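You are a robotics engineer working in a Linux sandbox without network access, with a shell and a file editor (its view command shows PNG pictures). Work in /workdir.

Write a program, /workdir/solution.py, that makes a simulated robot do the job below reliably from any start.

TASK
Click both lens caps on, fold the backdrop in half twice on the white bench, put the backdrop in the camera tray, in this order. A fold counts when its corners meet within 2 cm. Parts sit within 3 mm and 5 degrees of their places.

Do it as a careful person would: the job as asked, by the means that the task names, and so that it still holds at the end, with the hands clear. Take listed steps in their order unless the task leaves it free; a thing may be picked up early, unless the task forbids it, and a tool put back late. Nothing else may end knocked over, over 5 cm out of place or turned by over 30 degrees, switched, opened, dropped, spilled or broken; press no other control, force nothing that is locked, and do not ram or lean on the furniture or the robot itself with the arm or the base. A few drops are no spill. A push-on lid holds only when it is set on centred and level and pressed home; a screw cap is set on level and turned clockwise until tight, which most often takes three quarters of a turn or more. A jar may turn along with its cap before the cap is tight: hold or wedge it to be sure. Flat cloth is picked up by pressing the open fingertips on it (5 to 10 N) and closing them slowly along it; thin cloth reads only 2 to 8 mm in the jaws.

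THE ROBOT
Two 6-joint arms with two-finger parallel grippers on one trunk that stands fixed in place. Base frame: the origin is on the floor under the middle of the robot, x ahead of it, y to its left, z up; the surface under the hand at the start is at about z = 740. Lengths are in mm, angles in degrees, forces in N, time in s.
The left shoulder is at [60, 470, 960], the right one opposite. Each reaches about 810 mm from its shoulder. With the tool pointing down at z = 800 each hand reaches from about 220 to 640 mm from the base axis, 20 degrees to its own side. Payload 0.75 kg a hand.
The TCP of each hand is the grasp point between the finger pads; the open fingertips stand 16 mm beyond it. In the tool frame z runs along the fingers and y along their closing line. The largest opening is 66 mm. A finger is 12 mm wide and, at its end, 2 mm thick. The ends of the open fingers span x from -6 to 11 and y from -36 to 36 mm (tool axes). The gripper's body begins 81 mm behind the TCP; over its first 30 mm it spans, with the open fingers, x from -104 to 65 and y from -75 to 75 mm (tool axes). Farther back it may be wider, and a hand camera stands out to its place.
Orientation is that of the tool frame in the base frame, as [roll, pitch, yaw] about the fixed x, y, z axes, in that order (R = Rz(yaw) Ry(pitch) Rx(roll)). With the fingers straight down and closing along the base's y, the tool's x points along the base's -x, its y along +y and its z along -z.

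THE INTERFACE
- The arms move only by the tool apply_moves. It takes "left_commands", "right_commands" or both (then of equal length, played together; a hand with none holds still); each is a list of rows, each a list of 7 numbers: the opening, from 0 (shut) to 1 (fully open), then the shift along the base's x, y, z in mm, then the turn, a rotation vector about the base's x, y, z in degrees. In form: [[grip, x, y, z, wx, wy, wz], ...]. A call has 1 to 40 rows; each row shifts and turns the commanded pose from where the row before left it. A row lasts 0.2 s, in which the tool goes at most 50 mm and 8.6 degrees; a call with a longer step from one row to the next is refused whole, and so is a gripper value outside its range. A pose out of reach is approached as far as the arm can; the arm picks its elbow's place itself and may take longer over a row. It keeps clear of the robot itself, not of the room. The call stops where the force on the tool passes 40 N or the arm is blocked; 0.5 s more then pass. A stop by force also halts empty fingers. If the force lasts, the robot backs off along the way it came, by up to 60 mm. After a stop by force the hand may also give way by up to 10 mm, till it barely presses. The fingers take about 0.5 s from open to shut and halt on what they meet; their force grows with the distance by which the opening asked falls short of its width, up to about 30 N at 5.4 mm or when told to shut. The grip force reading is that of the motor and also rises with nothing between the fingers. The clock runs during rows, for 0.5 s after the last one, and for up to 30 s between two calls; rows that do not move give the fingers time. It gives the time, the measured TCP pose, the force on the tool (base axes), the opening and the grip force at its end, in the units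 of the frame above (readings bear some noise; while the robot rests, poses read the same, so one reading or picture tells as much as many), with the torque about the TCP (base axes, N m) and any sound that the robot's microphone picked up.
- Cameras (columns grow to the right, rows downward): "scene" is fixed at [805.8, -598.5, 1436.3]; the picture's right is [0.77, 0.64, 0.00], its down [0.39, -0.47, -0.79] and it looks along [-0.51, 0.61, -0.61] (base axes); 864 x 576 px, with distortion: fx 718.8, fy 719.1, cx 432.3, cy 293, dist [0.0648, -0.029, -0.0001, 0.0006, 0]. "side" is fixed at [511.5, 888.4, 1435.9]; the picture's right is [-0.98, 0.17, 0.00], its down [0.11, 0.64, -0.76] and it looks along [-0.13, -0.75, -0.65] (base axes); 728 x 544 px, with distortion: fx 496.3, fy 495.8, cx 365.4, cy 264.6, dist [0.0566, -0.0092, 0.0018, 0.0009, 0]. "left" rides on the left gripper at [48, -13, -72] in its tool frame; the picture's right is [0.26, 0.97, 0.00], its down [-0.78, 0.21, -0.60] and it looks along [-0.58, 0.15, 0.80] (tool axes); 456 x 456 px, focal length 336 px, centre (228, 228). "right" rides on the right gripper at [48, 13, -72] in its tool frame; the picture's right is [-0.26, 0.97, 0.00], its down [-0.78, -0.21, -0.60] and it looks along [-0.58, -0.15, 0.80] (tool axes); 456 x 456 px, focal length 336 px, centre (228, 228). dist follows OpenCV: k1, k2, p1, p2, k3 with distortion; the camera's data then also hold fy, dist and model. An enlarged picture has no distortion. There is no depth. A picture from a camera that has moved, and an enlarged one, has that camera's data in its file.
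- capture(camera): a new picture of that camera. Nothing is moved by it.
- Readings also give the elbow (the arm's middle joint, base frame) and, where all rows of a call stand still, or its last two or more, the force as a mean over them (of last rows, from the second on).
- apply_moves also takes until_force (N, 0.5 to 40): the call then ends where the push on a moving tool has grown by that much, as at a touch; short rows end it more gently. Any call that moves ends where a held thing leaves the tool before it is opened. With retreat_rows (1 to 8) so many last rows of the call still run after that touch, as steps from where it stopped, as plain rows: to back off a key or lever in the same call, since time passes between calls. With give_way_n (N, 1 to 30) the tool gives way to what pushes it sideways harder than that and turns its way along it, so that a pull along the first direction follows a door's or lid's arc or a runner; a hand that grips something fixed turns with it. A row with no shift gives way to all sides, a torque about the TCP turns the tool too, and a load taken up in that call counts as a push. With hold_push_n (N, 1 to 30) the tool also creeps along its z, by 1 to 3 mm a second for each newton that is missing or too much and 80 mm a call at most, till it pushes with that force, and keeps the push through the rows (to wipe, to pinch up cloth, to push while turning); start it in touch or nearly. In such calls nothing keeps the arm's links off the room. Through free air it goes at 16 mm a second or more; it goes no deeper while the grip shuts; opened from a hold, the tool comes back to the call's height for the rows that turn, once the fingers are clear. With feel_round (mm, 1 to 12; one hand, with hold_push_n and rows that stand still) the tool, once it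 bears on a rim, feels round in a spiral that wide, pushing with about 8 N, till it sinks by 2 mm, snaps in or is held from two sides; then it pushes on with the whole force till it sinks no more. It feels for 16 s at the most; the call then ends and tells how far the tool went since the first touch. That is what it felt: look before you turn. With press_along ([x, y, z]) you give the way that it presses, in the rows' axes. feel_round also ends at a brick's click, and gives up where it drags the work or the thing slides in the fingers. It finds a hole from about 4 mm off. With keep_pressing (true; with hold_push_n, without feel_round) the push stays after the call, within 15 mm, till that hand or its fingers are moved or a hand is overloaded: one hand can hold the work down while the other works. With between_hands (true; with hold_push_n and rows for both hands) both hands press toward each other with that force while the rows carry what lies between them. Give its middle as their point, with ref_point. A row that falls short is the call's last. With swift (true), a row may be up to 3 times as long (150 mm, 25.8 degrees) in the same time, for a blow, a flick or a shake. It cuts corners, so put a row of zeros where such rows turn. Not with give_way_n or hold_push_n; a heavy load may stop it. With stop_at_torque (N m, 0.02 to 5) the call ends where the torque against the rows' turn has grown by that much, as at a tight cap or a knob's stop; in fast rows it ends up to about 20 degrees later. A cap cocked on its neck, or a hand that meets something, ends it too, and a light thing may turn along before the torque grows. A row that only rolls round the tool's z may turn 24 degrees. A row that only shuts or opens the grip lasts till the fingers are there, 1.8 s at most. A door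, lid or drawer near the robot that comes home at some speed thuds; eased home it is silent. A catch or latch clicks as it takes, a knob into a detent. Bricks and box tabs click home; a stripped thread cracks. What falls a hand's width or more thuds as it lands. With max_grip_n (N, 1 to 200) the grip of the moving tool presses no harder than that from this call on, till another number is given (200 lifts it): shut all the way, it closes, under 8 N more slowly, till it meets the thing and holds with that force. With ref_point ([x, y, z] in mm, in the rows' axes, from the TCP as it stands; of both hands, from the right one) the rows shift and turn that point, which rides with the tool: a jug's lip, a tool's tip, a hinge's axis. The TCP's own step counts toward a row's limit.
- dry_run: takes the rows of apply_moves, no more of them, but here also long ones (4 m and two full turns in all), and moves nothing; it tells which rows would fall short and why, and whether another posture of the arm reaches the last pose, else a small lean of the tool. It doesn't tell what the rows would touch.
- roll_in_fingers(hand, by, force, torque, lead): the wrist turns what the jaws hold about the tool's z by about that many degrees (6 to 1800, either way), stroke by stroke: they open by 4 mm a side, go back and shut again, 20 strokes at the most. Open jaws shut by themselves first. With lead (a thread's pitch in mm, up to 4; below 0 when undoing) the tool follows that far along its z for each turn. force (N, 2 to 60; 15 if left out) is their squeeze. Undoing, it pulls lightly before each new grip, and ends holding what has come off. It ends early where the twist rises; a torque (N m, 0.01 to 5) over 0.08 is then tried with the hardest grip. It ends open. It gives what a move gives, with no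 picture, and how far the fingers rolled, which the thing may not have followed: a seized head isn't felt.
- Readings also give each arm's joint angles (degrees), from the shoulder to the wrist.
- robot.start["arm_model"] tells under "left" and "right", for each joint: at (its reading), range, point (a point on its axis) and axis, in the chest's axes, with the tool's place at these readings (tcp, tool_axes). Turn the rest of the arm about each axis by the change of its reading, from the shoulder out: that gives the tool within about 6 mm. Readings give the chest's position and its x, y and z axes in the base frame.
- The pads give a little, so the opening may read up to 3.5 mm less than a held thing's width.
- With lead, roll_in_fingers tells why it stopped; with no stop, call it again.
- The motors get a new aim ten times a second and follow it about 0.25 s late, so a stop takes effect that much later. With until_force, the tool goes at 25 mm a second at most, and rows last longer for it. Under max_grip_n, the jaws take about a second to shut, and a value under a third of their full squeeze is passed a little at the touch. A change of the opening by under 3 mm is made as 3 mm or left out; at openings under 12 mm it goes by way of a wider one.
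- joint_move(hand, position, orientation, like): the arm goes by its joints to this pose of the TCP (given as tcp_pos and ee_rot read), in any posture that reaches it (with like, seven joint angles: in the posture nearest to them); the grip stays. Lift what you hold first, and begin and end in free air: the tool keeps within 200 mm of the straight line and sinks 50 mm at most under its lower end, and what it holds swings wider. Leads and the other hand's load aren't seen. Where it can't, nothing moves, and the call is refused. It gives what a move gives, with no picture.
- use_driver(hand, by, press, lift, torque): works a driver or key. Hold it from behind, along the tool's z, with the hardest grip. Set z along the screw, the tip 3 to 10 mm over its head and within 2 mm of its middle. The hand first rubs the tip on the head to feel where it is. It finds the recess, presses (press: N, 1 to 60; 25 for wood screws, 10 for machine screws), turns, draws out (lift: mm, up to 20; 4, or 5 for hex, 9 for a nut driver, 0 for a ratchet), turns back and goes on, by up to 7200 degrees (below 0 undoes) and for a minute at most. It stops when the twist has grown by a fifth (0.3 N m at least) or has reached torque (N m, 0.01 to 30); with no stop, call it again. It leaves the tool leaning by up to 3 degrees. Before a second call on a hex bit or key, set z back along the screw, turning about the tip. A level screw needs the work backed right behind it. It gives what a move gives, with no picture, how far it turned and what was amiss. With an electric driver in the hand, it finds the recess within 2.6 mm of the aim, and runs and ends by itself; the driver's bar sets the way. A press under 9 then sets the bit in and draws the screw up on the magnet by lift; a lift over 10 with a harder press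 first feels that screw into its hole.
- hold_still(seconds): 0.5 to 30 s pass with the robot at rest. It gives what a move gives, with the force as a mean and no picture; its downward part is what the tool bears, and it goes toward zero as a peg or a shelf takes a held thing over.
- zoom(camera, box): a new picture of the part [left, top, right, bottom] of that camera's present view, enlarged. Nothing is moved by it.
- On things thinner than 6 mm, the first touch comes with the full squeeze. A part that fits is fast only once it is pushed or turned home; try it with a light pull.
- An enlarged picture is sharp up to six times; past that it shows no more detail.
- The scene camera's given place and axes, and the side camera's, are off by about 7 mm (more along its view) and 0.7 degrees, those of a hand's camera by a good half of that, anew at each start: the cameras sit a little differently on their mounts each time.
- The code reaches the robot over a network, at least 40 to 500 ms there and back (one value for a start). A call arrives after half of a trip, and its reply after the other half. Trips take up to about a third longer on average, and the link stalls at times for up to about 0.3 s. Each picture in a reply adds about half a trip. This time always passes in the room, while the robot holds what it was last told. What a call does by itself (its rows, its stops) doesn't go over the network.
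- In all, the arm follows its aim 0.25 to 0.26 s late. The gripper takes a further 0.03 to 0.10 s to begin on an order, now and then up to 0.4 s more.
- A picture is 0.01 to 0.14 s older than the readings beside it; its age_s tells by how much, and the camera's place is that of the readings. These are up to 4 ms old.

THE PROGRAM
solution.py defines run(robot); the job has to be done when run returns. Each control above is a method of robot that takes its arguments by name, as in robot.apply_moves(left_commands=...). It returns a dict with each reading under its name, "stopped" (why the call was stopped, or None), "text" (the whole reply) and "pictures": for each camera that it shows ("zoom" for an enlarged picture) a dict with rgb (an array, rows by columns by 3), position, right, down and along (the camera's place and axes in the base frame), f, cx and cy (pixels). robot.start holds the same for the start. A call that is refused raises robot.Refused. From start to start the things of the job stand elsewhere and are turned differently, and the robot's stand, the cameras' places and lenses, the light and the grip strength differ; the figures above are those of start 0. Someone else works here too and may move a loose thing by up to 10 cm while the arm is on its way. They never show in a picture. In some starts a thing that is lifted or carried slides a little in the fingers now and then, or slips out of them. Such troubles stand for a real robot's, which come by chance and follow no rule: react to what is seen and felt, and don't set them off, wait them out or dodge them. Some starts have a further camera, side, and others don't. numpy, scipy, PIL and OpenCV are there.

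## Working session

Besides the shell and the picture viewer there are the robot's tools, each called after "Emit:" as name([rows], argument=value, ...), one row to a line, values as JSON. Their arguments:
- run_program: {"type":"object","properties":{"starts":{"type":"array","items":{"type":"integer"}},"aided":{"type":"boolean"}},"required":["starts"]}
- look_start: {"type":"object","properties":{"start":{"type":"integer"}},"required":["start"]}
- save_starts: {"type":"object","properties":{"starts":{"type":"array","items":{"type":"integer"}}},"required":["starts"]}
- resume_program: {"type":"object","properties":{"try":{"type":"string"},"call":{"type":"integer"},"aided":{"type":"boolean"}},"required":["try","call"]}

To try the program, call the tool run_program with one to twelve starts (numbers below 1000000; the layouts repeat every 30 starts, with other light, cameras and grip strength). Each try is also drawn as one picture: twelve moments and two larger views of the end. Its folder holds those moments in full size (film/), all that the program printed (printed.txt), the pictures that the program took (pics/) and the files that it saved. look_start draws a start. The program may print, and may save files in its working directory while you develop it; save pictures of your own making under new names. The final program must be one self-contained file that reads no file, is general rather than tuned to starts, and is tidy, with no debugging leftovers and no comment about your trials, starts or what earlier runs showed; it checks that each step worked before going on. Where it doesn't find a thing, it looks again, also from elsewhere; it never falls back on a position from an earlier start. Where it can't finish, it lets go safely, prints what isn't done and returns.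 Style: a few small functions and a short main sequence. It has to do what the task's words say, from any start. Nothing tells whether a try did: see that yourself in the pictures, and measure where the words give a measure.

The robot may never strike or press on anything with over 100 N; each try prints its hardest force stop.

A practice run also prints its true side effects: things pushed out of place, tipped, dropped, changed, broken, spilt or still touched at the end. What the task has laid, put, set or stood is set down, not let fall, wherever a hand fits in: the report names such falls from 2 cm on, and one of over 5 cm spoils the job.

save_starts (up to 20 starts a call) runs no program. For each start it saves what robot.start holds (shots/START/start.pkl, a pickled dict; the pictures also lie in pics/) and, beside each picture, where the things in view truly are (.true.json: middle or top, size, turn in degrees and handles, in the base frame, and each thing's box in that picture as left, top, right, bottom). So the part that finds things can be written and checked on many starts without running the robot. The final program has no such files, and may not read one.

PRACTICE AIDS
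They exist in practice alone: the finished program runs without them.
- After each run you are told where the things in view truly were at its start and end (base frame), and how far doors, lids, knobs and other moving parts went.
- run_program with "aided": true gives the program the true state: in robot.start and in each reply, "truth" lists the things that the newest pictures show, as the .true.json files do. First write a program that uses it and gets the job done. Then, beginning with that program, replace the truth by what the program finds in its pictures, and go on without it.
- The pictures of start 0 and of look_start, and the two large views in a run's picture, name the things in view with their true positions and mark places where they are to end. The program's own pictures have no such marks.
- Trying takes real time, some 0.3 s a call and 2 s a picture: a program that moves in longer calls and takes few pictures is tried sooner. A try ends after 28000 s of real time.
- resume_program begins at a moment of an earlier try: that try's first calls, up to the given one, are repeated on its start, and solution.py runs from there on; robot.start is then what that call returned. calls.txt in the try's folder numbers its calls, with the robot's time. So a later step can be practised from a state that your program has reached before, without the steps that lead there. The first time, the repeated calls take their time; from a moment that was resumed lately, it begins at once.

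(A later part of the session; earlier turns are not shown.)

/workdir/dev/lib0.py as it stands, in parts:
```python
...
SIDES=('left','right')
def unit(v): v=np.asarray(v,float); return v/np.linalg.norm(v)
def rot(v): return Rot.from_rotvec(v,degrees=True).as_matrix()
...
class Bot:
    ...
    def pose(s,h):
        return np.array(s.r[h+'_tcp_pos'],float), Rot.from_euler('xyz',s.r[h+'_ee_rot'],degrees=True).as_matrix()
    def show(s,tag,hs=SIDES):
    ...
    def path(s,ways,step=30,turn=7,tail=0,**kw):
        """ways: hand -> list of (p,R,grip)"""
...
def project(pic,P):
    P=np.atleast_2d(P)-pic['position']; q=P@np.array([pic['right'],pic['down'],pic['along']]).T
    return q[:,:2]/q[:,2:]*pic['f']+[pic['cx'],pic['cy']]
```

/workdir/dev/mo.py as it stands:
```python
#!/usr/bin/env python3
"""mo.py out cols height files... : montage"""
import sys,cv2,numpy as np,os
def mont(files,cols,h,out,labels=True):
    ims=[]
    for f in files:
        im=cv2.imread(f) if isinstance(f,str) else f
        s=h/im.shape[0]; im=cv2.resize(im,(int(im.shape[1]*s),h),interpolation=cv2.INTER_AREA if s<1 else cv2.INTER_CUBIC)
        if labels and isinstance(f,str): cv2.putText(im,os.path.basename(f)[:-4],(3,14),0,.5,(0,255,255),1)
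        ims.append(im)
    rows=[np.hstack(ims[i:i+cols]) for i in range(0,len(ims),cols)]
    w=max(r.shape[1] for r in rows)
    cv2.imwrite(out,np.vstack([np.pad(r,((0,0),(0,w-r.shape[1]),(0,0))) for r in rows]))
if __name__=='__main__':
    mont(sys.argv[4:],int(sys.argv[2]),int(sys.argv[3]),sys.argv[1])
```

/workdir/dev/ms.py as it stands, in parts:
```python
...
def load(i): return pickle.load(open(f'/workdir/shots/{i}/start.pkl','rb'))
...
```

View /workdir/dev/o.png

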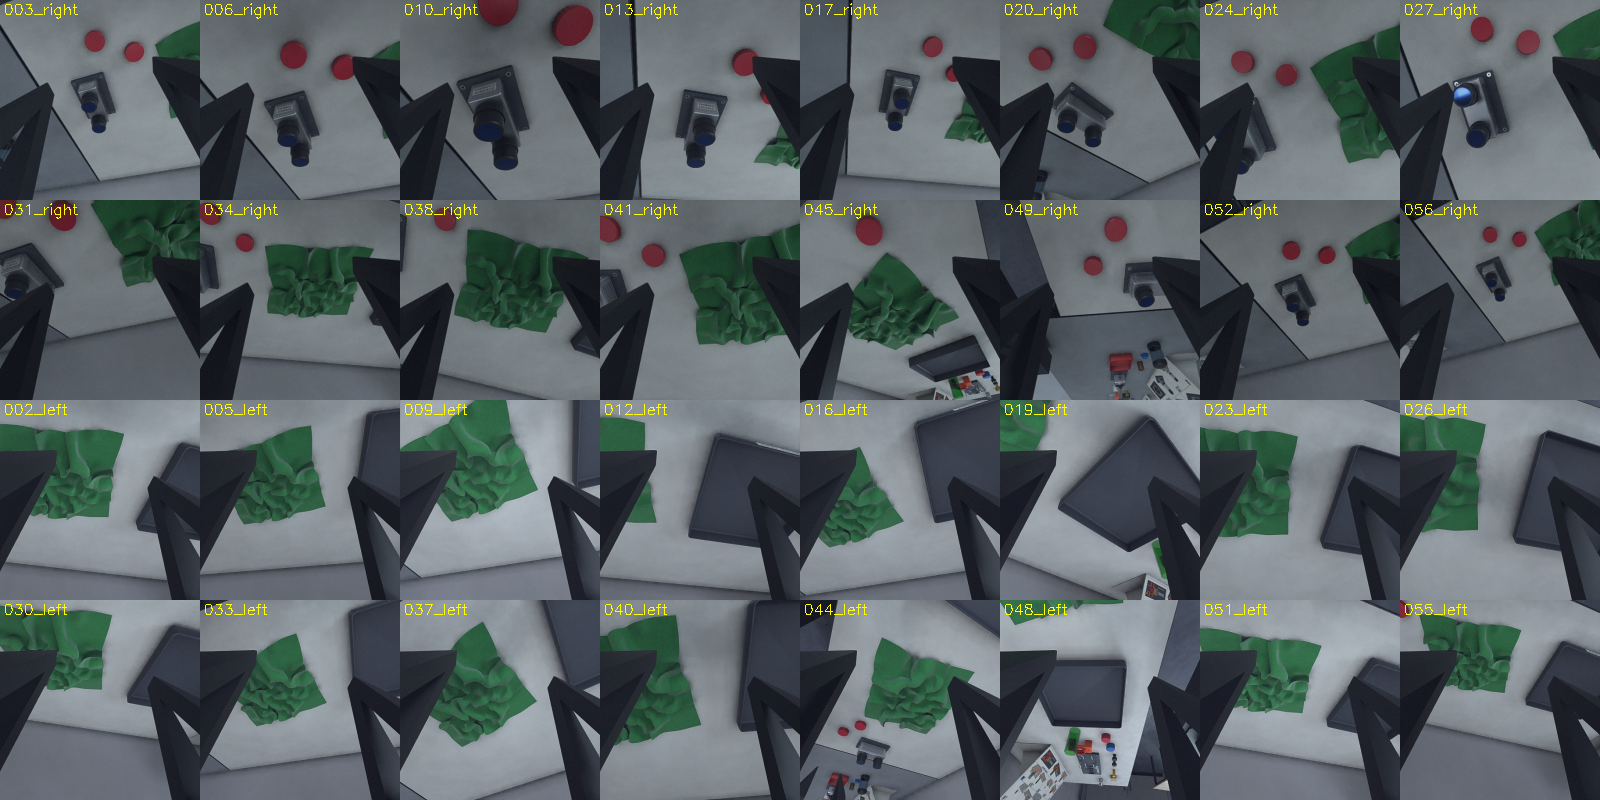

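```bash
cd /workdir
cat > dev/cal.py <<'E'
import pickle,sys,cv2,numpy as np,json
sys.path.insert(0,'/workdir/dev')
from lib0 import *
from scipy.optimize import least_squares
from scipy import ndimage as ni
np.set_printoptions(precision=1,suppress=True,linewidth=200)
CORN=np.array([[350,154,741],[403,-125,741],[639,-96,741],[592,188,741.]])
def norm(pic):
    im=cv2.GaussianBlur(pic['rgb'].astype(np.float32),(0,0),.8); v=im.min(2); w=np.median(im[v>np.percentile(v,80)],0); return im/w
def blobs(m,amin):
    n,l,st,c=cv2.connectedComponentsWithStats(m.astype(np.uint8)); out=[]
    for i in range(1,n):
        x,y,w,h,a=st[i]
        if a<amin or x==0 or y==0 or x+w==m.shape[1] or y+h==m.shape[0]: continue
        ct=max(cv2.findContours((l==i).astype(np.uint8),0,1)[0],key=len)
        if len(ct)<6: continue
        e=cv2.fitEllipse(ct)
        if abs(cv2.contourArea(ct)/(np.pi/4*e[1][0]*e[1][1])-1)<.04: out.append((np.array(e[0])+.5,l==i))
    return out
def feats(pic,caps,lens):
    n=norm(pic); r,g,b=n.transpose(2,0,1); F=[]
    dark=ni.binary_dilation(n.max(2)<.33,iterations=3)
    def assign(pts,P,name,tol=55):
        if not len(pts): return
        U=project(pic,P); D=np.linalg.norm(U[:,None]-np.array(pts)[None],axis=2)
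        if len(pts)==2 and len(P)==2 and D.min(0).max()<tol:
            k=[0,1] if D[0,0]**2+D[1,1]**2<D[0,1]**2+D[1,0]**2 else [1,0]
            for i in (0,1): F.append((name,i,pts[k[i]]))
            return
        for j,p in enumerate(pts):
            d=np.sort(D[:,j])
            if d[0]<tol and d[1]>2.2*d[0]: F.append((name,D[:,j].argmin(),p))
    assign([c for c,m in blobs((r>1.35*g)&(r>1.25*b)&(r>.3),150) if (m&dark).sum()<5],caps,'cap')
    assign([c for c,m in blobs((b>1.65*r)&(b>1.35*g),60)],lens,'lens')
    G=(g>1.3*r)&(g>1.2*b); G=ni.binary_opening(G,iterations=1)
    l,k=ni.label(G)
    if k:
        s=ni.sum(G,l,range(1,k+1)); G=np.isin(l,1+np.where(s>1500)[0])
        ys,xs=np.nonzero(G); P=np.c_[xs,ys]+.5
        for i,c in enumerate(CORN):
            if (c-pic['position'])@pic['along']<50 or not len(P): continue
            u=project(pic,[c,CORN[i-1]*.1+c*.9,CORN[(i+1)%4]*.1+c*.9]); d=-unit(unit(u[1]-u[0])+unit(u[2]-u[0]))
            near=np.linalg.norm(P-u[0],axis=1)<60
            if near.sum()<50: continue
            p=P[near][(P[near]@d).argmax()]; x,y=p.astype(int)
            if np.linalg.norm(p-u[0])<45 and 5<x<450 and 5<y<450 and not dark[y-3:y+4,x-3:x+4].any(): F.append(('corner',i,p+d*1.5))
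    return F,n
def edge_pts(pic,n,A,B,w=12):
    t=np.linspace(0,1,120)[:,None]; P=A+t*(B-A); ok=(P-pic['position'])@pic['along']>80; P=P[ok]
    if len(P)<3: return []
    U=project(pic,P); d=unit(U[-1]-U[0]); nn=np.array([-d[1],d[0]]); 
    if (project(pic,P[len(P)//2]*.9+.1*np.array([595,0,740]))[0]-U[len(P)//2])@nn>0: nn=-nn
    v=n.mean(2); out=[]
    for u in U:
        s=np.arange(-w,w+.1,.25); q=u+s[:,None]*nn-.5
        if q.min()<1 or q.max()>454: continue
        pr=ni.map_coordinates(v,q[:,::-1].T,order=1); gr=pr[:-4]-pr[4:]; i=gr.argmax()
        if gr[i]>.05 and pr[0]>.7 and pr[-1]>.35 or (A[0]==B[0]==255 and gr[i]>.1 and pr[0]>.7): out.append(q[i+2]+.5)
    if len(out)<8: return []
    return [out[i] for i in np.linspace(0,len(out)-1,6).astype(int)]
EDG={'far':(np.array([935,-405,740.]),np.array([935,600,740.])),'near':(np.array([255,-405,740.]),np.array([255,600,740.])),'end':(np.array([255,-405,740.]),np.array([935,-405,740.]))}
def posed(pic,x,piv):
    R=rot(x[:3]); q=dict(pic); q['position']=piv+R@(pic['position']-piv)+x[3:6]
    for k in ('right','down','along'): q[k]=R@pic[k]
    return q
def resid(q,F,W):
    out=[]
    for name,i,p in F:
        if name=='edge':
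            A,B=EDG[i]; C=np.array([q['right'],q['down'],q['along']]); nrm=C@np.cross(A-q['position'],B-q['position']); ray=np.array([(p[0]-q['cx'])/q['f'],(p[1]-q['cy'])/q['f'],1])
            out.append([nrm@ray/np.hypot(*nrm[:2])*q['f']*.6])
        else: out.append(project(q,W[name][i])[0]-p)
    return np.concatenate(out) if out else np.zeros(0)
if __name__=='__main__':
  LENS=np.array([[487,-300,830],[547,-300,830.]])
  data={}
  for st in (0,3,6,9):
    log=pickle.load(open(f'runs/005_start{st}/scan.pkl','rb')); s0=log[-1][0]
    caps=np.array([t['centre'] for t in s0['truth'] if t['name']=='lens cap'])+[0,0,.5]
    for h in SIDES:
        data[st,h]=dict(caps=caps,model=s0['arm_model'][h],views=[])
        for r,pics in log[:-1]:
            F,n=feats(pics[h],caps,LENS); data[st,h]['views'].append(dict(r=r,pic={k:v for k,v in pics[h].items() if k!='rgb'},F=F,n=n))
  # constant rotation in tool + shift, lens joint
  keys=list(data)
  def vp(d,v,x,h):
      Rt=Rot.from_euler('xyz',v['r'][h+'_ee_rot'],degrees=True).as_matrix()
      return posed(v['pic'],np.r_[x[:3]+Rt@x[6:9],x[3:6]+Rt@x[9:12]],np.array(v['r'][h+'_tcp_pos']))
  def fit():
    def f(x):
      out=[]
      for k,key in enumerate(keys):
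          d=data[key]; W=dict(cap=d['caps'],corner=CORN,lens=x[:6].reshape(2,3)); y=x[6+12*k:18+12*k]
          out+=[resid(vp(d,v,y,key[1]),v['F'],W) for v in d['views']]+[y*.1]
      return np.concatenate(out)
    return least_squares(f,np.r_[LENS.ravel(),np.zeros(12*len(keys))],loss='soft_l1',f_scale=2,max_nfev=25).x
  x=fit(); LENS=x[:6].reshape(2,3); print(LENS)
  for k,key in enumerate(keys):
      d=data[key]; y=x[6+12*k:18+12*k]; print(key,y)
      for v in d['views']:
          q=vp(d,v,y,key[1]); q['rgb']=None
          for e,(A,B) in EDG.items(): v['F']+=[('edge',e,p) for p in edge_pts(q,v['n'],A,B)]
          del v['n']
  pickle.dump((data,LENS),open('dev/cal.pkl','wb'))
E
time python3 dev/cal.py
cat > dev/cal2.py <<'E'
from cal import *
data,LENS=pickle.load(open('/workdir/dev/cal.pkl','rb'))
for key in [(0,'right'),(3,'right'),(6,'left')]:
    d=data[key]; h=key[1]; W=dict(cap=d['caps'],corner=CORN,lens=LENS); print(key)
    for v in d['views']:
        piv=np.array(v['r'][h+'_tcp_pos']); f=lambda x:np.r_[resid(posed(v['pic'],x,piv),v['F'],W),x*.01]
        s=least_squares(f,np.zeros(6),loss='soft_l1'); sd=np.sqrt(np.diag(np.linalg.inv(s.jac.T@s.jac)))
        if sd[3:].max()<5: print(np.array(v['r'][h+'_joint angles'])[[0,1,3,4,5,6]].round().astype(int),s.x,'sd',sd[:3].max().round(1),sd[3:].max().round(1),'rms',s.fun.std().round(1))
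E
cd dev; python3 cal2.py
```

```text
[[ 462.1 -291.4  822.4]
 [ 530.  -290.9  821.8]]
(0, 'left') [ -4.1   0.6   0.8  -0.1   0.8 -19.    0.    0.5  -2.1   1.6  -2.4 -24.7]
(0, 'right') [ 1.5  3.  -3.3  0.7 -8.1 -0.2  0.8 -0.  -1.1  6.7  0.1 -8.6]
(3, 'left') [ 0.6  0.3  0.6  1.2  2.1  1.6  0.1  0.1  3.3 -2.1 -0.7  3.6]
(3, 'right') [  3.    1.1   0.5   3.8   5.3  -9.5  -0.4  -0.8  -0.8   0.3 -10.5 -14.3]
(6, 'left') [ -2.3   1.    1.1  -1.2   3.5  -5.6  -0.4   0.5   1.7 -11.7  -0.8  -6.8]
(6, 'right') [ 2.   2.4 -2.6  0.7 -7.2 -2.1  0.8 -0.2 -3.2 -9.4  4.3  1. ]
(9, 'left') [ 0.4 -1.5 -1.2 -0.9 -0.5  0.6  0.3  0.1 -0.4 -3.2 -1.5 -0.6]
(9, 'right') [ 1.7  0.8 -0.5  2.3  0.9 -5.3 -0.1 -0.6  1.5 -1.  -3.2 -0.3]
(0, 'right')
[42  2 99  0 79 42] [  2.3   2.5  -1.5  -5.2 -13.5   2.9] sd 0.6 2.8 rms 1.4
[ 42   7 112   0  60  42] [  2.2   2.5  -2.3  -7.4 -11.6   7. ] sd 0.5 1.6 rms 0.9
[ 27  -1 124   1  58  -3] [ 1.9  2.  -3.2 -5.9 -9.7  5.2] sd 0.6 1.6 rms 0.3
[ 27  -8 112   1  78  -3] [ 1.8  2.2 -2.4 -0.8 -7.5 -0.2] sd 0.4 1.9 rms 1.8
[45 25 75  0 80 75] [ 2.1  2.7 -1.9 -8.2 -7.6 10.1] sd 0.5 1.9 rms 0.9
[ 57  16  96 -22  59  67] [  1.    2.   -2.9  -7.6 -12.5  -3.3] sd 0.6 4.0 rms 0.7
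[58 21 63 -1 94 28] [  0.1   3.   -2.    1.6 -11.1   4.1] sd 0.4 4.2 rms 2.2
[ 51  53  14   2 121  12] [  0.3   3.3  -0.8   0.3 -14.8  14.7] sd 0.6 4.9 rms 0.1
[49 40 52  4 97 34] [  2.6   1.   -1.5 -10.8 -19.    4.5] sd 0.9 4.1 rms 0.2
[ 41  14  98   7  65 -37] [  2.2   2.5  -2.5   2.5 -11.1  -6.9] sd 0.6 2.0 rms 1.5
[ 56  -7 107  -7  76  63] [  1.6   2.4  -2.1  -3.5 -13.9  -2.6] sd 0.6 3.4 rms 1.6
[ 56  -8 106  -7  77  62] [  1.5   2.4  -2.1  -3.1 -13.1  -2.9] sd 0.6 3.6 rms 1.6
(3, 'right')
[42  2 99  0 80 42] [ 3.1 -0.8  1.5  0.9 -4.   1.9] sd 0.4 2.0 rms 1.1
[ 42   7 112   0  60  42] [ 3.1 -1.1  1.4  4.8 -5.7 -1. ] sd 0.4 2.4 rms 0.4
[ 33  18 106   0  57  33] [ 2.9 -1.2  1.3  2.7 -4.5  2.1] sd 0.2 0.6 rms 0.3
[ 27  -1 124   1  58  -4] [ 3.8 -2.   0.2  7.4 -0.1 -3.9] sd 0.9 4.0 rms 2.0
[ 27  -8 112   1  78  -3] [ 2.4 -1.4  1.1  5.  -0.6  2.7] sd 0.4 1.8 rms 0.5
[45 25 75  0 80 75] [ 3.2 -0.6  1.6 -4.2 -4.1  4.6] sd 0.5 1.7 rms 0.8
[ 27  43  48  14 113  30] [ 4.9 -1.7  0.7  1.  -9.4 -5.1] sd 0.5 2.5 rms 0.1
[ 57  16  95 -22  60  66] [ 2.   0.2  1.6 -4.3 -0.8  4.9] sd 0.3 1.6 rms 0.5
[ 52  52  13   2 120  13] [2.6 0.  1.8 6.6 5.7 6.1] sd 0.4 3.7 rms 0.4
[ 56  -7 106  -7  76  64] [ 2.9 -0.7  2.   1.2 -4.8 -5.4] sd 0.5 3.0 rms 1.6
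[56 -7 88 -7 95 61] [ 2.9 -0.9  2.5 -0.2 -6.3 -8.8] sd 0.6 4.1 rms 1.7
[ 56  -7 106  -7  77  63] [ 2.9 -0.7  2.   1.5 -5.1 -5.5] sd 0.5 3.1 rms 1.6
(6, 'left')
[52 17 72  0 93 32] [-1.4  1.5 -0.8 10.  -3.5  2.2] sd 0.4 4.1 rms 0.2
[44 23 69  1 88 14] [-1.5  1.1 -0.7  9.5 -5.7 -0.8] sd 0.4 4.1 rms 0.2
[ 40   3 109   0  69  39] [-1.6  1.3 -0.8 10.4  2.8  4.5] sd 0.6 3.8 rms 0.1
[ 39   0 103   1  79   9] [-1.6  1.1 -0.6  8.4 -3.2  2.3] sd 0.4 3.5 rms 0.2
[50  1 92 -1 84 20] [ -1.6   0.4  -0.8  12.6  -5.5 -11.4] sd 0.4 3.5 rms 1.2
[42 23 67  1 98  1] [-1.5  1.2 -0.7  7.6 -6.3 -1.3] sd 0.4 3.2 rms 0.3
[ 33   5  94   7  78 -44] [ -1.4   0.3  -0.5   1.6 -10.6   1.5] sd 0.2 2.0 rms 1.9
[ 64  14  61  -7 101  66] [-0.7  1.6 -1.1  9.5 -1.1  2.2] sd 0.5 4.6 rms 0.3
real	0m32.669s
user	0m33.051s
sys	0m1.764s
```

```bash
cd /workdir/dev; cat > cal3.py <<'E'
from cal import *
data,LENS=pickle.load(open('/workdir/dev/cal.pkl','rb'))
J=[0,1,3,4,5,6]
def chain(m,q):
    R=np.eye(3); t=np.zeros(3); ax=[];pt=[]
    for j in J:
        a=R@np.array(m['axis'][j]); p=R@np.array(m['point'][j])+t; ax.append(a); pt.append(p+[0,0,960])
        Q=rot(unit(a)*(q[j]-m['at'][j])); R=Q@R; t=Q@(t-p)+p
    return np.array(ax),np.array(pt),R@np.array(m['tcp'])+t+[0,0,960]
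def corr(d,v,h,x,mode):
    ax,pt,tcp=v['ch']; p=np.array(v['r'][h+'_tcp_pos']); Rt=Rot.from_euler('xyz',v['r'][h+'_ee_rot'],degrees=True).as_matrix()
    dq=x[:6].copy()
    com=[(pt[1]+pt[2])/2,(pt[2]+pt[4])/2,pt[4]*.6+p*.4]; ms=[.8,.8,.8]; first=[1,2,4]
    tau=np.array([sum(np.cross(c-pt[j],[0,0,-9.81*m])@ax[j]/1000 for c,m,f in zip(com,ms,(1,3,5)) if j<=f) for j in range(6)])
    if 'g' in mode: dq+=x[12:18]*tau*.3
    if 'b' in mode:
        F=np.array(v['r'][h+'_force']); M=np.array(v['r'][h+'_moment']); tm=np.array([(np.cross(p-pt[j],F)/1000+M)@ax[j] for j in range(6)])
        dq+=x[24:30]*np.tanh(tm/np.array([1,1,1,.1,.1,.05]))*.3
    w=dq@ax; s=sum(np.cross(ax[j],p-pt[j])*np.radians(dq[j]) for j in range(6))
    if 'w' in mode: w=w+x[18:21]; s=s+x[21:24]*5
    Rt2=rot(w)@Rt
    q=posed(v['pic'],np.r_[w,s],p); q=posed(q,np.r_[Rt2@x[6:9]*.3,Rt2@x[9:12]*3],q['position'])
    return q,w,s
if __name__=='__main__':
 for key,d in data.items():
    h=key[1]; W=dict(cap=d['caps'],corner=CORN,lens=LENS)
    for v in d['views']: v['ch']=chain(d['model'],v['r'][h+'_joint angles'])
    for mode in ('','g','w','gb','gwb'):
        f=lambda x:np.r_[np.concatenate([resid(corr(d,v,h,x,mode)[0],v['F'],W) for v in d['views']]),x*.4]
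        s=least_squares(f,np.zeros(30),loss='soft_l1',max_nfev=12); x=s.x
        print(key,mode.ljust(3),'med %.2f'%np.median(abs(s.fun[:-30])),'q',x[:6],'cam',x[6:9]*.3,x[9:12]*3,x[12:18] if 'g' in mode else '',x[18:24] if 'w' in mode else '',x[24:] if 'b' in mode else '')
E
time python3 cal3.py
```

```text
(0, 'left')     med 0.62 q [-0.9 -0.6  0.9  2.2 -2.2  1.5] cam [ 0.4 -0.1 -0.1] [ 1.9 -2.5  1.9]   
(0, 'left') g   med 0.50 q [-0.9 -1.8  2.3  2.2 -2.7  1.6] cam [ 0.4  0.2 -0.1] [-0.  -3.2 -0.1] [ 0.   0.4 -0.6  0.5  0.1  0. ]  
(0, 'left') w   med 0.57 q [-1.3  0.2  0.8  2.2 -2.4  1.4] cam [ 0.4  0.5 -0.1] [-1.5 -2.6 -2.5]  [-0.5 -0.7 -0.2 -1.2  0.1  0.5] 
(0, 'left') gb  med 0.47 q [-0.8 -2.2  3.   2.1 -3.3  1.9] cam [0.3 0.3 0. ] [-1.1 -4.1 -0.9] [ 0.   0.4 -0.5  0.4 -0.5 -0. ]  [-1.7 -0.6  0.4  0.5 -0.2 -1.4]
(0, 'left') gwb med 0.42 q [-0.8 -1.5  2.   2.  -3.2  1.3] cam [0.3 0.5 0. ] [-1.9 -4.   1.2] [ 0.   0.3  0.2  3.5 -0.3 -0. ] [-0.4 -0.2  0.6 -0.3  0.2  1. ] [-1.8 -0.6  0.4  0.5 -0.2 -1.4]
(0, 'right')     med 1.24 q [-1.3 -0.2 -0.6  2.2  1.6  0.3] cam [-0.3  0.4 -0.1] [ 3.6 -6.6  1.7]   
(0, 'right') g   med 1.34 q [-1.3 -0.5 -1.6  2.1  1.6  0.3] cam [-0.4  0.4 -0. ] [ 3.9 -7.   2.6] [-0.   0.1  1.  -0.7  2.2 -0. ]  
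(0, 'right') w   med 1.24 q [-0.1 -0.3 -0.2  2.1  2.   0.9] cam [-0.3  0.3 -0. ] [ 5.4 -5.8 -1.2]  [ 0.8 -0.3 -0.5  1.8 -0.9 -0.2] 
(0, 'right') gb  med 1.12 q [-1.4 -0.6 -2.1  2.1  1.7  0.2] cam [-0.5  0.3 -0. ] [ 4.6 -6.7  3.6] [-0.   0.1  1.5 -0.4  3.   0. ]  [ 0.5  0.8 -0.6 -0.2  0.5 -0.8]
(0, 'right') gwb med 1.08 q [-0.3  0.5 -2.3  1.7  2.3 -0.3] cam [-0.5  0.4 -0. ] [ 5.3 -5.9 -0.7] [-0.  -0.1  1.9  7.7 -0.8 -0. ] [ 1.4 -0.7 -1.7  1.5 -0.8  0.3] [ 0.3  0.4 -0.5 -0.2  0.8 -1. ]
(3, 'left')     med 0.50 q [-0.7  0.7  0.1 -0.  -0.1 -3.3] cam [-0.   0.2  0.2] [-3.6 -1.   0.2]   
(3, 'left') g   med 0.51 q [-0.7  0.5 -0.3 -0.  -0.1 -3.4] cam [0.  0.2 0.2] [-3.8 -0.8  0.6] [ 0.   0.1  0.4 -0.4  0.7 -0. ]  
(3, 'left') w   med 0.56 q [-0.6  1.   0.2  0.8  0.2 -2.6] cam [0.2 0.5 0.2] [-4.7 -0.6  1. ]  [ 0.  -1.5 -0.8  0.3  0.3  0.6] 
(3, 'left') gb  med 0.51 q [-0.7  0.5 -1.4  0.  -0.1 -3.3] cam [-0.1  0.1  0.1] [-3.4 -1.4  1.6] [-0.   0.1  1.4 -1.3 -0.6 -0. ]  [-1.   0.5 -0.2 -0.3 -0.2 -1.1]
(3, 'left') gwb med 0.54 q [-0.4  1.7 -0.6  0.7 -0.  -2.9] cam [0.1 0.3 0.2] [-4.3 -1.4  5.3] [-0.  -0.1  0.6  2.6 -0.8 -0. ] [-0.1 -1.4 -0.1  0.4  0.8  1.9] [-0.8  0.4 -0.1 -0.3 -0.2 -0.2]
(3, 'right')     med 0.95 q [ 0.1 -0.7  0.6  1.5 -2.  -1.7] cam [-0.4 -0.6 -0. ] [-0.8 -9.7  1.7]   
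(3, 'right') g   med 0.95 q [ 0.1 -2.3  1.4  1.4 -2.5 -1.8] cam [-0.2 -0.1  0.1] [-2.9 -7.7  2.9] [-0.   0.4  0.1  0.5  0.9  0. ]  
(3, 'right') w   med 0.76 q [ 0.4 -0.3  0.5  1.3 -1.9 -1.5] cam [ 0.   0.1 -0. ] [-4.4 -6.5 -1.1]  [ 0.9 -0.6 -0.1 -0.4 -1.   0.1] 
(3, 'right') gb  med 0.89 q [ 0.1 -2.2  1.3  1.4 -2.6 -1.7] cam [-0.2 -0.2  0. ] [-2.8 -7.5  2.5] [-0.   0.4  0.4 -0.1  0.7  0. ]  [-0.4 -0.1  0.2  0.1  0.   0.4]
(3, 'right') gwb med 0.73 q [ 0.4 -0.5 -0.2  1.1 -2.2 -2. ] cam [-0.1  0.1 -0.1] [-4.1 -6.4 -0.8] [-0.   0.1  1.1  1.1 -0.9  0. ] [ 1.  -0.5 -0.7 -0.2 -0.9  0.3] [-0.4 -0.   0.   0.2  0.3  0. ]
(6, 'left')     med 0.54 q [-1.2 -0.2 -0.4  1.7  0.1 -2.2] cam [ 0.  -0.2  0.2] [-8.8  0.2 10.3]   
(6, 'left') g   med 0.49 q [-1.2 -0.7  0.6  1.7  0.1 -2.2] cam [ 0.  -0.1  0.2] [-9.8 -0.4 10.7] [-0.   0.2 -0.8  2.5  1.9  0. ]  
(6, 'left') w   med 0.53 q [-1.4  0.  -0.6  1.8  0.6 -1.7] cam [0.  0.1 0.2] [-10.4   0.3   5.5]  [-0.4 -0.7 -0.6 -0.4 -0.2 -0.9] 
(6, 'left') gb  med 0.47 q [-1.1 -1.6  0.8  1.6 -0.3 -1.9] cam [-0.1  0.1  0.2] [-11.4  -1.5  11.8] [-0.   0.3 -0.3  1.3  1.6  0. ]  [-2.   0.2 -0.1  0.3 -0.1 -0.4]
(6, 'left') gwb med 0.46 q [-1.1 -1.6  0.5  1.6  0.  -2. ] cam [-0.1  0.2  0.2] [-11.7  -1.   10. ] [-0.   0.3  0.   2.7  0.2  0. ] [-0.3 -0.4 -0.1  0.  -0.3 -0.2] [-1.8  0.1 -0.   0.3 -0.1 -0.2]
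(6, 'right')     med 1.04 q [-1.1 -0.7 -0.2  2.   1.  -2.3] cam [-0.6  0.4 -0.2] [-12.9  -3.5  12.6]   
(6, 'right') g   med 1.03 q [-1.  -1.5 -0.5  1.8  0.9 -2.3] cam [-0.6  0.6 -0.1] [-13.3  -3.4  14.3] [ 0.   0.2  0.6 -0.7  3.6  0. ]  
(6, 'right') w   med 0.72 q [ 0.4 -0.6  0.1  1.7  1.6 -0.9] cam [-0.3  0.1 -0.2] [-10.8  -1.2   8.1]  [ 1.3 -0.  -0.1  2.2 -1.5 -0.5] 
(6, 'right') gb  med 1.01 q [-1.  -1.4 -0.6  1.8  0.9 -2.3] cam [-0.7  0.5 -0.1] [-13.1  -3.7  13.9] [ 0.   0.2  0.7 -2.1  3.6  0. ]  [-0.5  0.5 -0.4  0.   0.4 -0.5]
(6, 'right') gwb med 0.73 q [ 0.6 -0.9  0.3  1.6  1.3 -1.5] cam [-0.4  0.3 -0.1] [-11.2  -1.1   7.2] [-0.   0.   0.5  1.8 -2.3  0. ] [ 1.4 -0.2 -0.8  2.5 -1.4 -0.4] [-0.4  0.  -0.1  0.1  0.4  0.4]
(9, 'left')     med 0.62 q [-0.2  0.4 -0.1 -0.8 -0.5 -1.3] cam [ 0.1 -0.3  0.1] [-3.7 -2.   0.6]   
(9, 'left') g   med 0.56 q [-0.2 -0.1 -0.3 -0.9 -0.7 -1.2] cam [ 0.1 -0.2  0.1] [-4.5 -2.   0.4] [-0.   0.1  0.5 -0.   0.1  0. ]  
(9, 'left') w   med 0.56 q [-0.5  0.6  0.  -0.1 -0.2 -0.7] cam [ 0.3 -0.   0. ] [-4.7 -0.8  1.1]  [ 0.1 -1.3 -0.9 -0.1 -0.4  0.4] 
(9, 'left') gb  med 0.62 q [-0.2 -0.2 -1.1 -0.8 -0.7 -1.2] cam [ 0.1 -0.2  0.2] [-4.8 -2.4  0.7] [-0.   0.2  1.2  0.4 -0.8  0. ]  [ 0.4  0.2 -0.1  0.3 -0.1  0.3]
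(9, 'left') gwb med 0.52 q [-0.8 -0.4 -0.4 -0.1  0.1 -0.6] cam [0.3 0.1 0.1] [-5.  -0.8  1.5] [-0.   0.2  0.7  3.7 -1.   0. ] [ 0.  -1.4 -1.2 -0.  -1.   0.1] [ 0.9  0.1 -0.1  0.2 -0.1  0.3]
(9, 'right')     med 0.82 q [-0.3 -0.6  0.3  1.  -0.8  0.9] cam [-0.4 -0.2  0.2] [-3.4 -5.3 11.5]   
(9, 'right') g   med 0.81 q [-0.3 -1.7  0.1  0.9 -1.1  0.9] cam [-0.4  0.   0.2] [-4.2 -4.9 13.6] [ 0.   0.3  0.7 -0.4  2.8 -0. ]  
(9, 'right') w   med 0.69 q [ 0.6 -0.5  0.2  0.9 -0.5  1.5] cam [-0.2  0.2  0.1] [-5.  -3.   9.1]  [ 0.8 -0.6 -0.3  0.7 -1.4 -0.4] 
(9, 'right') gb  med 0.80 q [-0.3 -1.6  0.   0.9 -1.1  0.8] cam [-0.4  0.   0.2] [-4.  -4.9 13.4] [ 0.   0.3  0.8 -0.7  2.5 -0. ]  [-0.2 -0.  -0.1 -0.1  0.1  0.1]
(9, 'right') gwb med 0.72 q [ 0.6 -0.5 -0.4  0.8 -0.5  1.3] cam [-0.3  0.3  0.1] [-5.  -3.   8.1] [-0.  -0.   0.8  0.6 -1.7 -0. ] [ 0.9 -0.7 -0.6  0.8 -1.3 -0.5] [-0.1 -0.2  0.1 -0.   0.1  0.3]
real	5m28.695s
user	5m36.846s
sys	0m0.100s
```

```bash
cd /workdir/dev
cat > tips.py <<'E'
from cal import *
from mo import mont
ims=[]
for st in (0,6):
    log=pickle.load(open(f'/workdir/runs/005_start{st}/scan.pkl','rb'))
    for h in SIDES:
        m=np.max([p[h]['rgb'][...,1] for r,p in log[:4]],0)
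        ims.append(cv2.cvtColor(m,cv2.COLOR_GRAY2BGR))
im=cv2.imread('/workdir/runs/003_start0/pics/007_right.png')
for x,y in ((140,205),(345,160)):
    ims.append(cv2.resize((255*(im[y-40:y+40,x-40:x+40]/255.)**.6).astype(np.uint8),(456,456),interpolation=cv2.INTER_CUBIC))
mont(ims,6,280,'o.png')
E
python3 tips.py
```

```text
(no output)
```

View /workdir/dev/o.png

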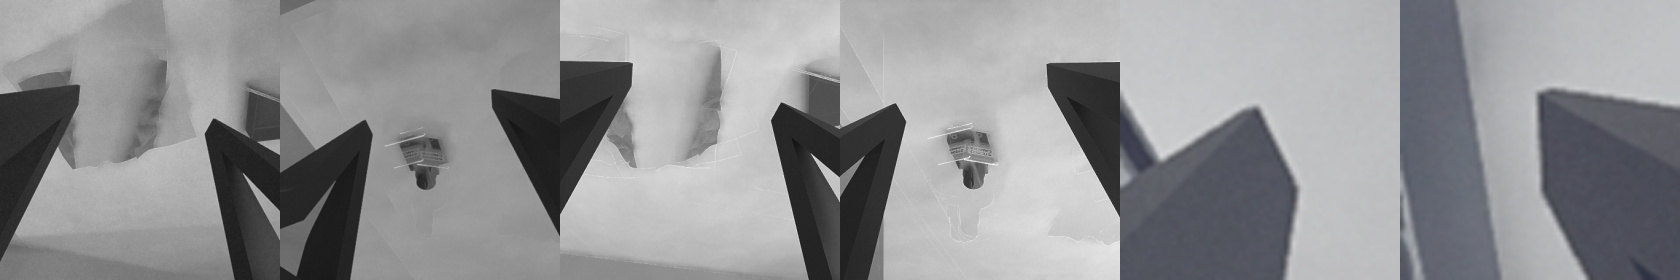

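```bash
cd /workdir/dev; cat > tips2.py <<'E'
from cal import *
out={}
for st in range(30):
    s=pickle.load(open(f'/workdir/shots/{st}/start.pkl','rb'))
    for h in SIDES:
        pic=s['pictures'][h]; p=np.array(s[h+'_tcp_pos']); R=Rot.from_euler('xyz',s[h+'_ee_rot'],degrees=True).as_matrix()
        n=norm(pic); n=cv2.resize(n,None,fx=4,fy=4,interpolation=cv2.INTER_LINEAR); 
        m=(n[...,1]<.42)&(n[...,1]<1.3*n[...,0]+.03)
        for sg in (-1,1):
            u=project(pic,p+np.array([[6,33*sg,16],[7,33*sg,16],[6,32*sg,16]])@R.T); d=unit(unit(u[1]-u[0])+.8*unit(u[2]-u[0]))
            l,k=ni.label(ni.binary_opening(m,iterations=3)); seed=project(pic,p+R@[0,36*sg,0])[0]*4
            ys,xs=np.nonzero(l>0); P=np.c_[xs,ys]; i=np.linalg.norm(P-seed,axis=1).argmin(); ys,xs=np.nonzero(l==l[ys[i],xs[i]]); P=(np.c_[xs,ys]+.5)/4
            P=P[np.linalg.norm(P-u[0],axis=1)<60]; q=P[(P@d).argmax()]
            if np.linalg.norm(q-u[0])<45:
                C=np.array([pic['right'],pic['down'],pic['along']]); ray=R.T@C.T@np.r_[(q-228)/pic['f'],1]; o=R.T@(pic['position']-p)
                out.setdefault((h,sg),[]).append(np.r_[ray/ray[2],o,q])
for k,v in out.items():
    v=np.array(v); m=v.mean(0); print(k,len(v),m[3:6],'px',m[6:],v[:,6:].std(0),'at z=16',m[3:6]+m[:3]*(16-m[5]),'at y=33',m[3:6]+m[:3]*(33*k[1]-m[4])/m[1])
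E
python3 tips2.py
```

```text
('left', -1) 30 [ 48.4 -12.7 -72.7] px [116.2 132.4] [ 9.2 11.4] at z=16 [  8.1 -33.4  16. ] at y=33 [  8.9 -33.   14.2]
('right', 1) 30 [ 48.2  12.7 -72. ] px [338.9 133.6] [11.4 12.3] at z=16 [ 8. 33. 16.] at y=33 [ 8.  33.  15.9]
('right', -1) 14 [ 48.3  12.7 -71.9] px [127.2 179.1] [19.   8.8] at z=16 [ 10.  -28.1  16. ] at y=33 [  5.4 -33.   26.6]
('left', 1) 4 [ 48.6 -13.  -72.8] px [340.2 173. ] [ 7.  17.5] at z=16 [12.4 30.8 16. ] at y=33 [10.6 33.  20.6]
```

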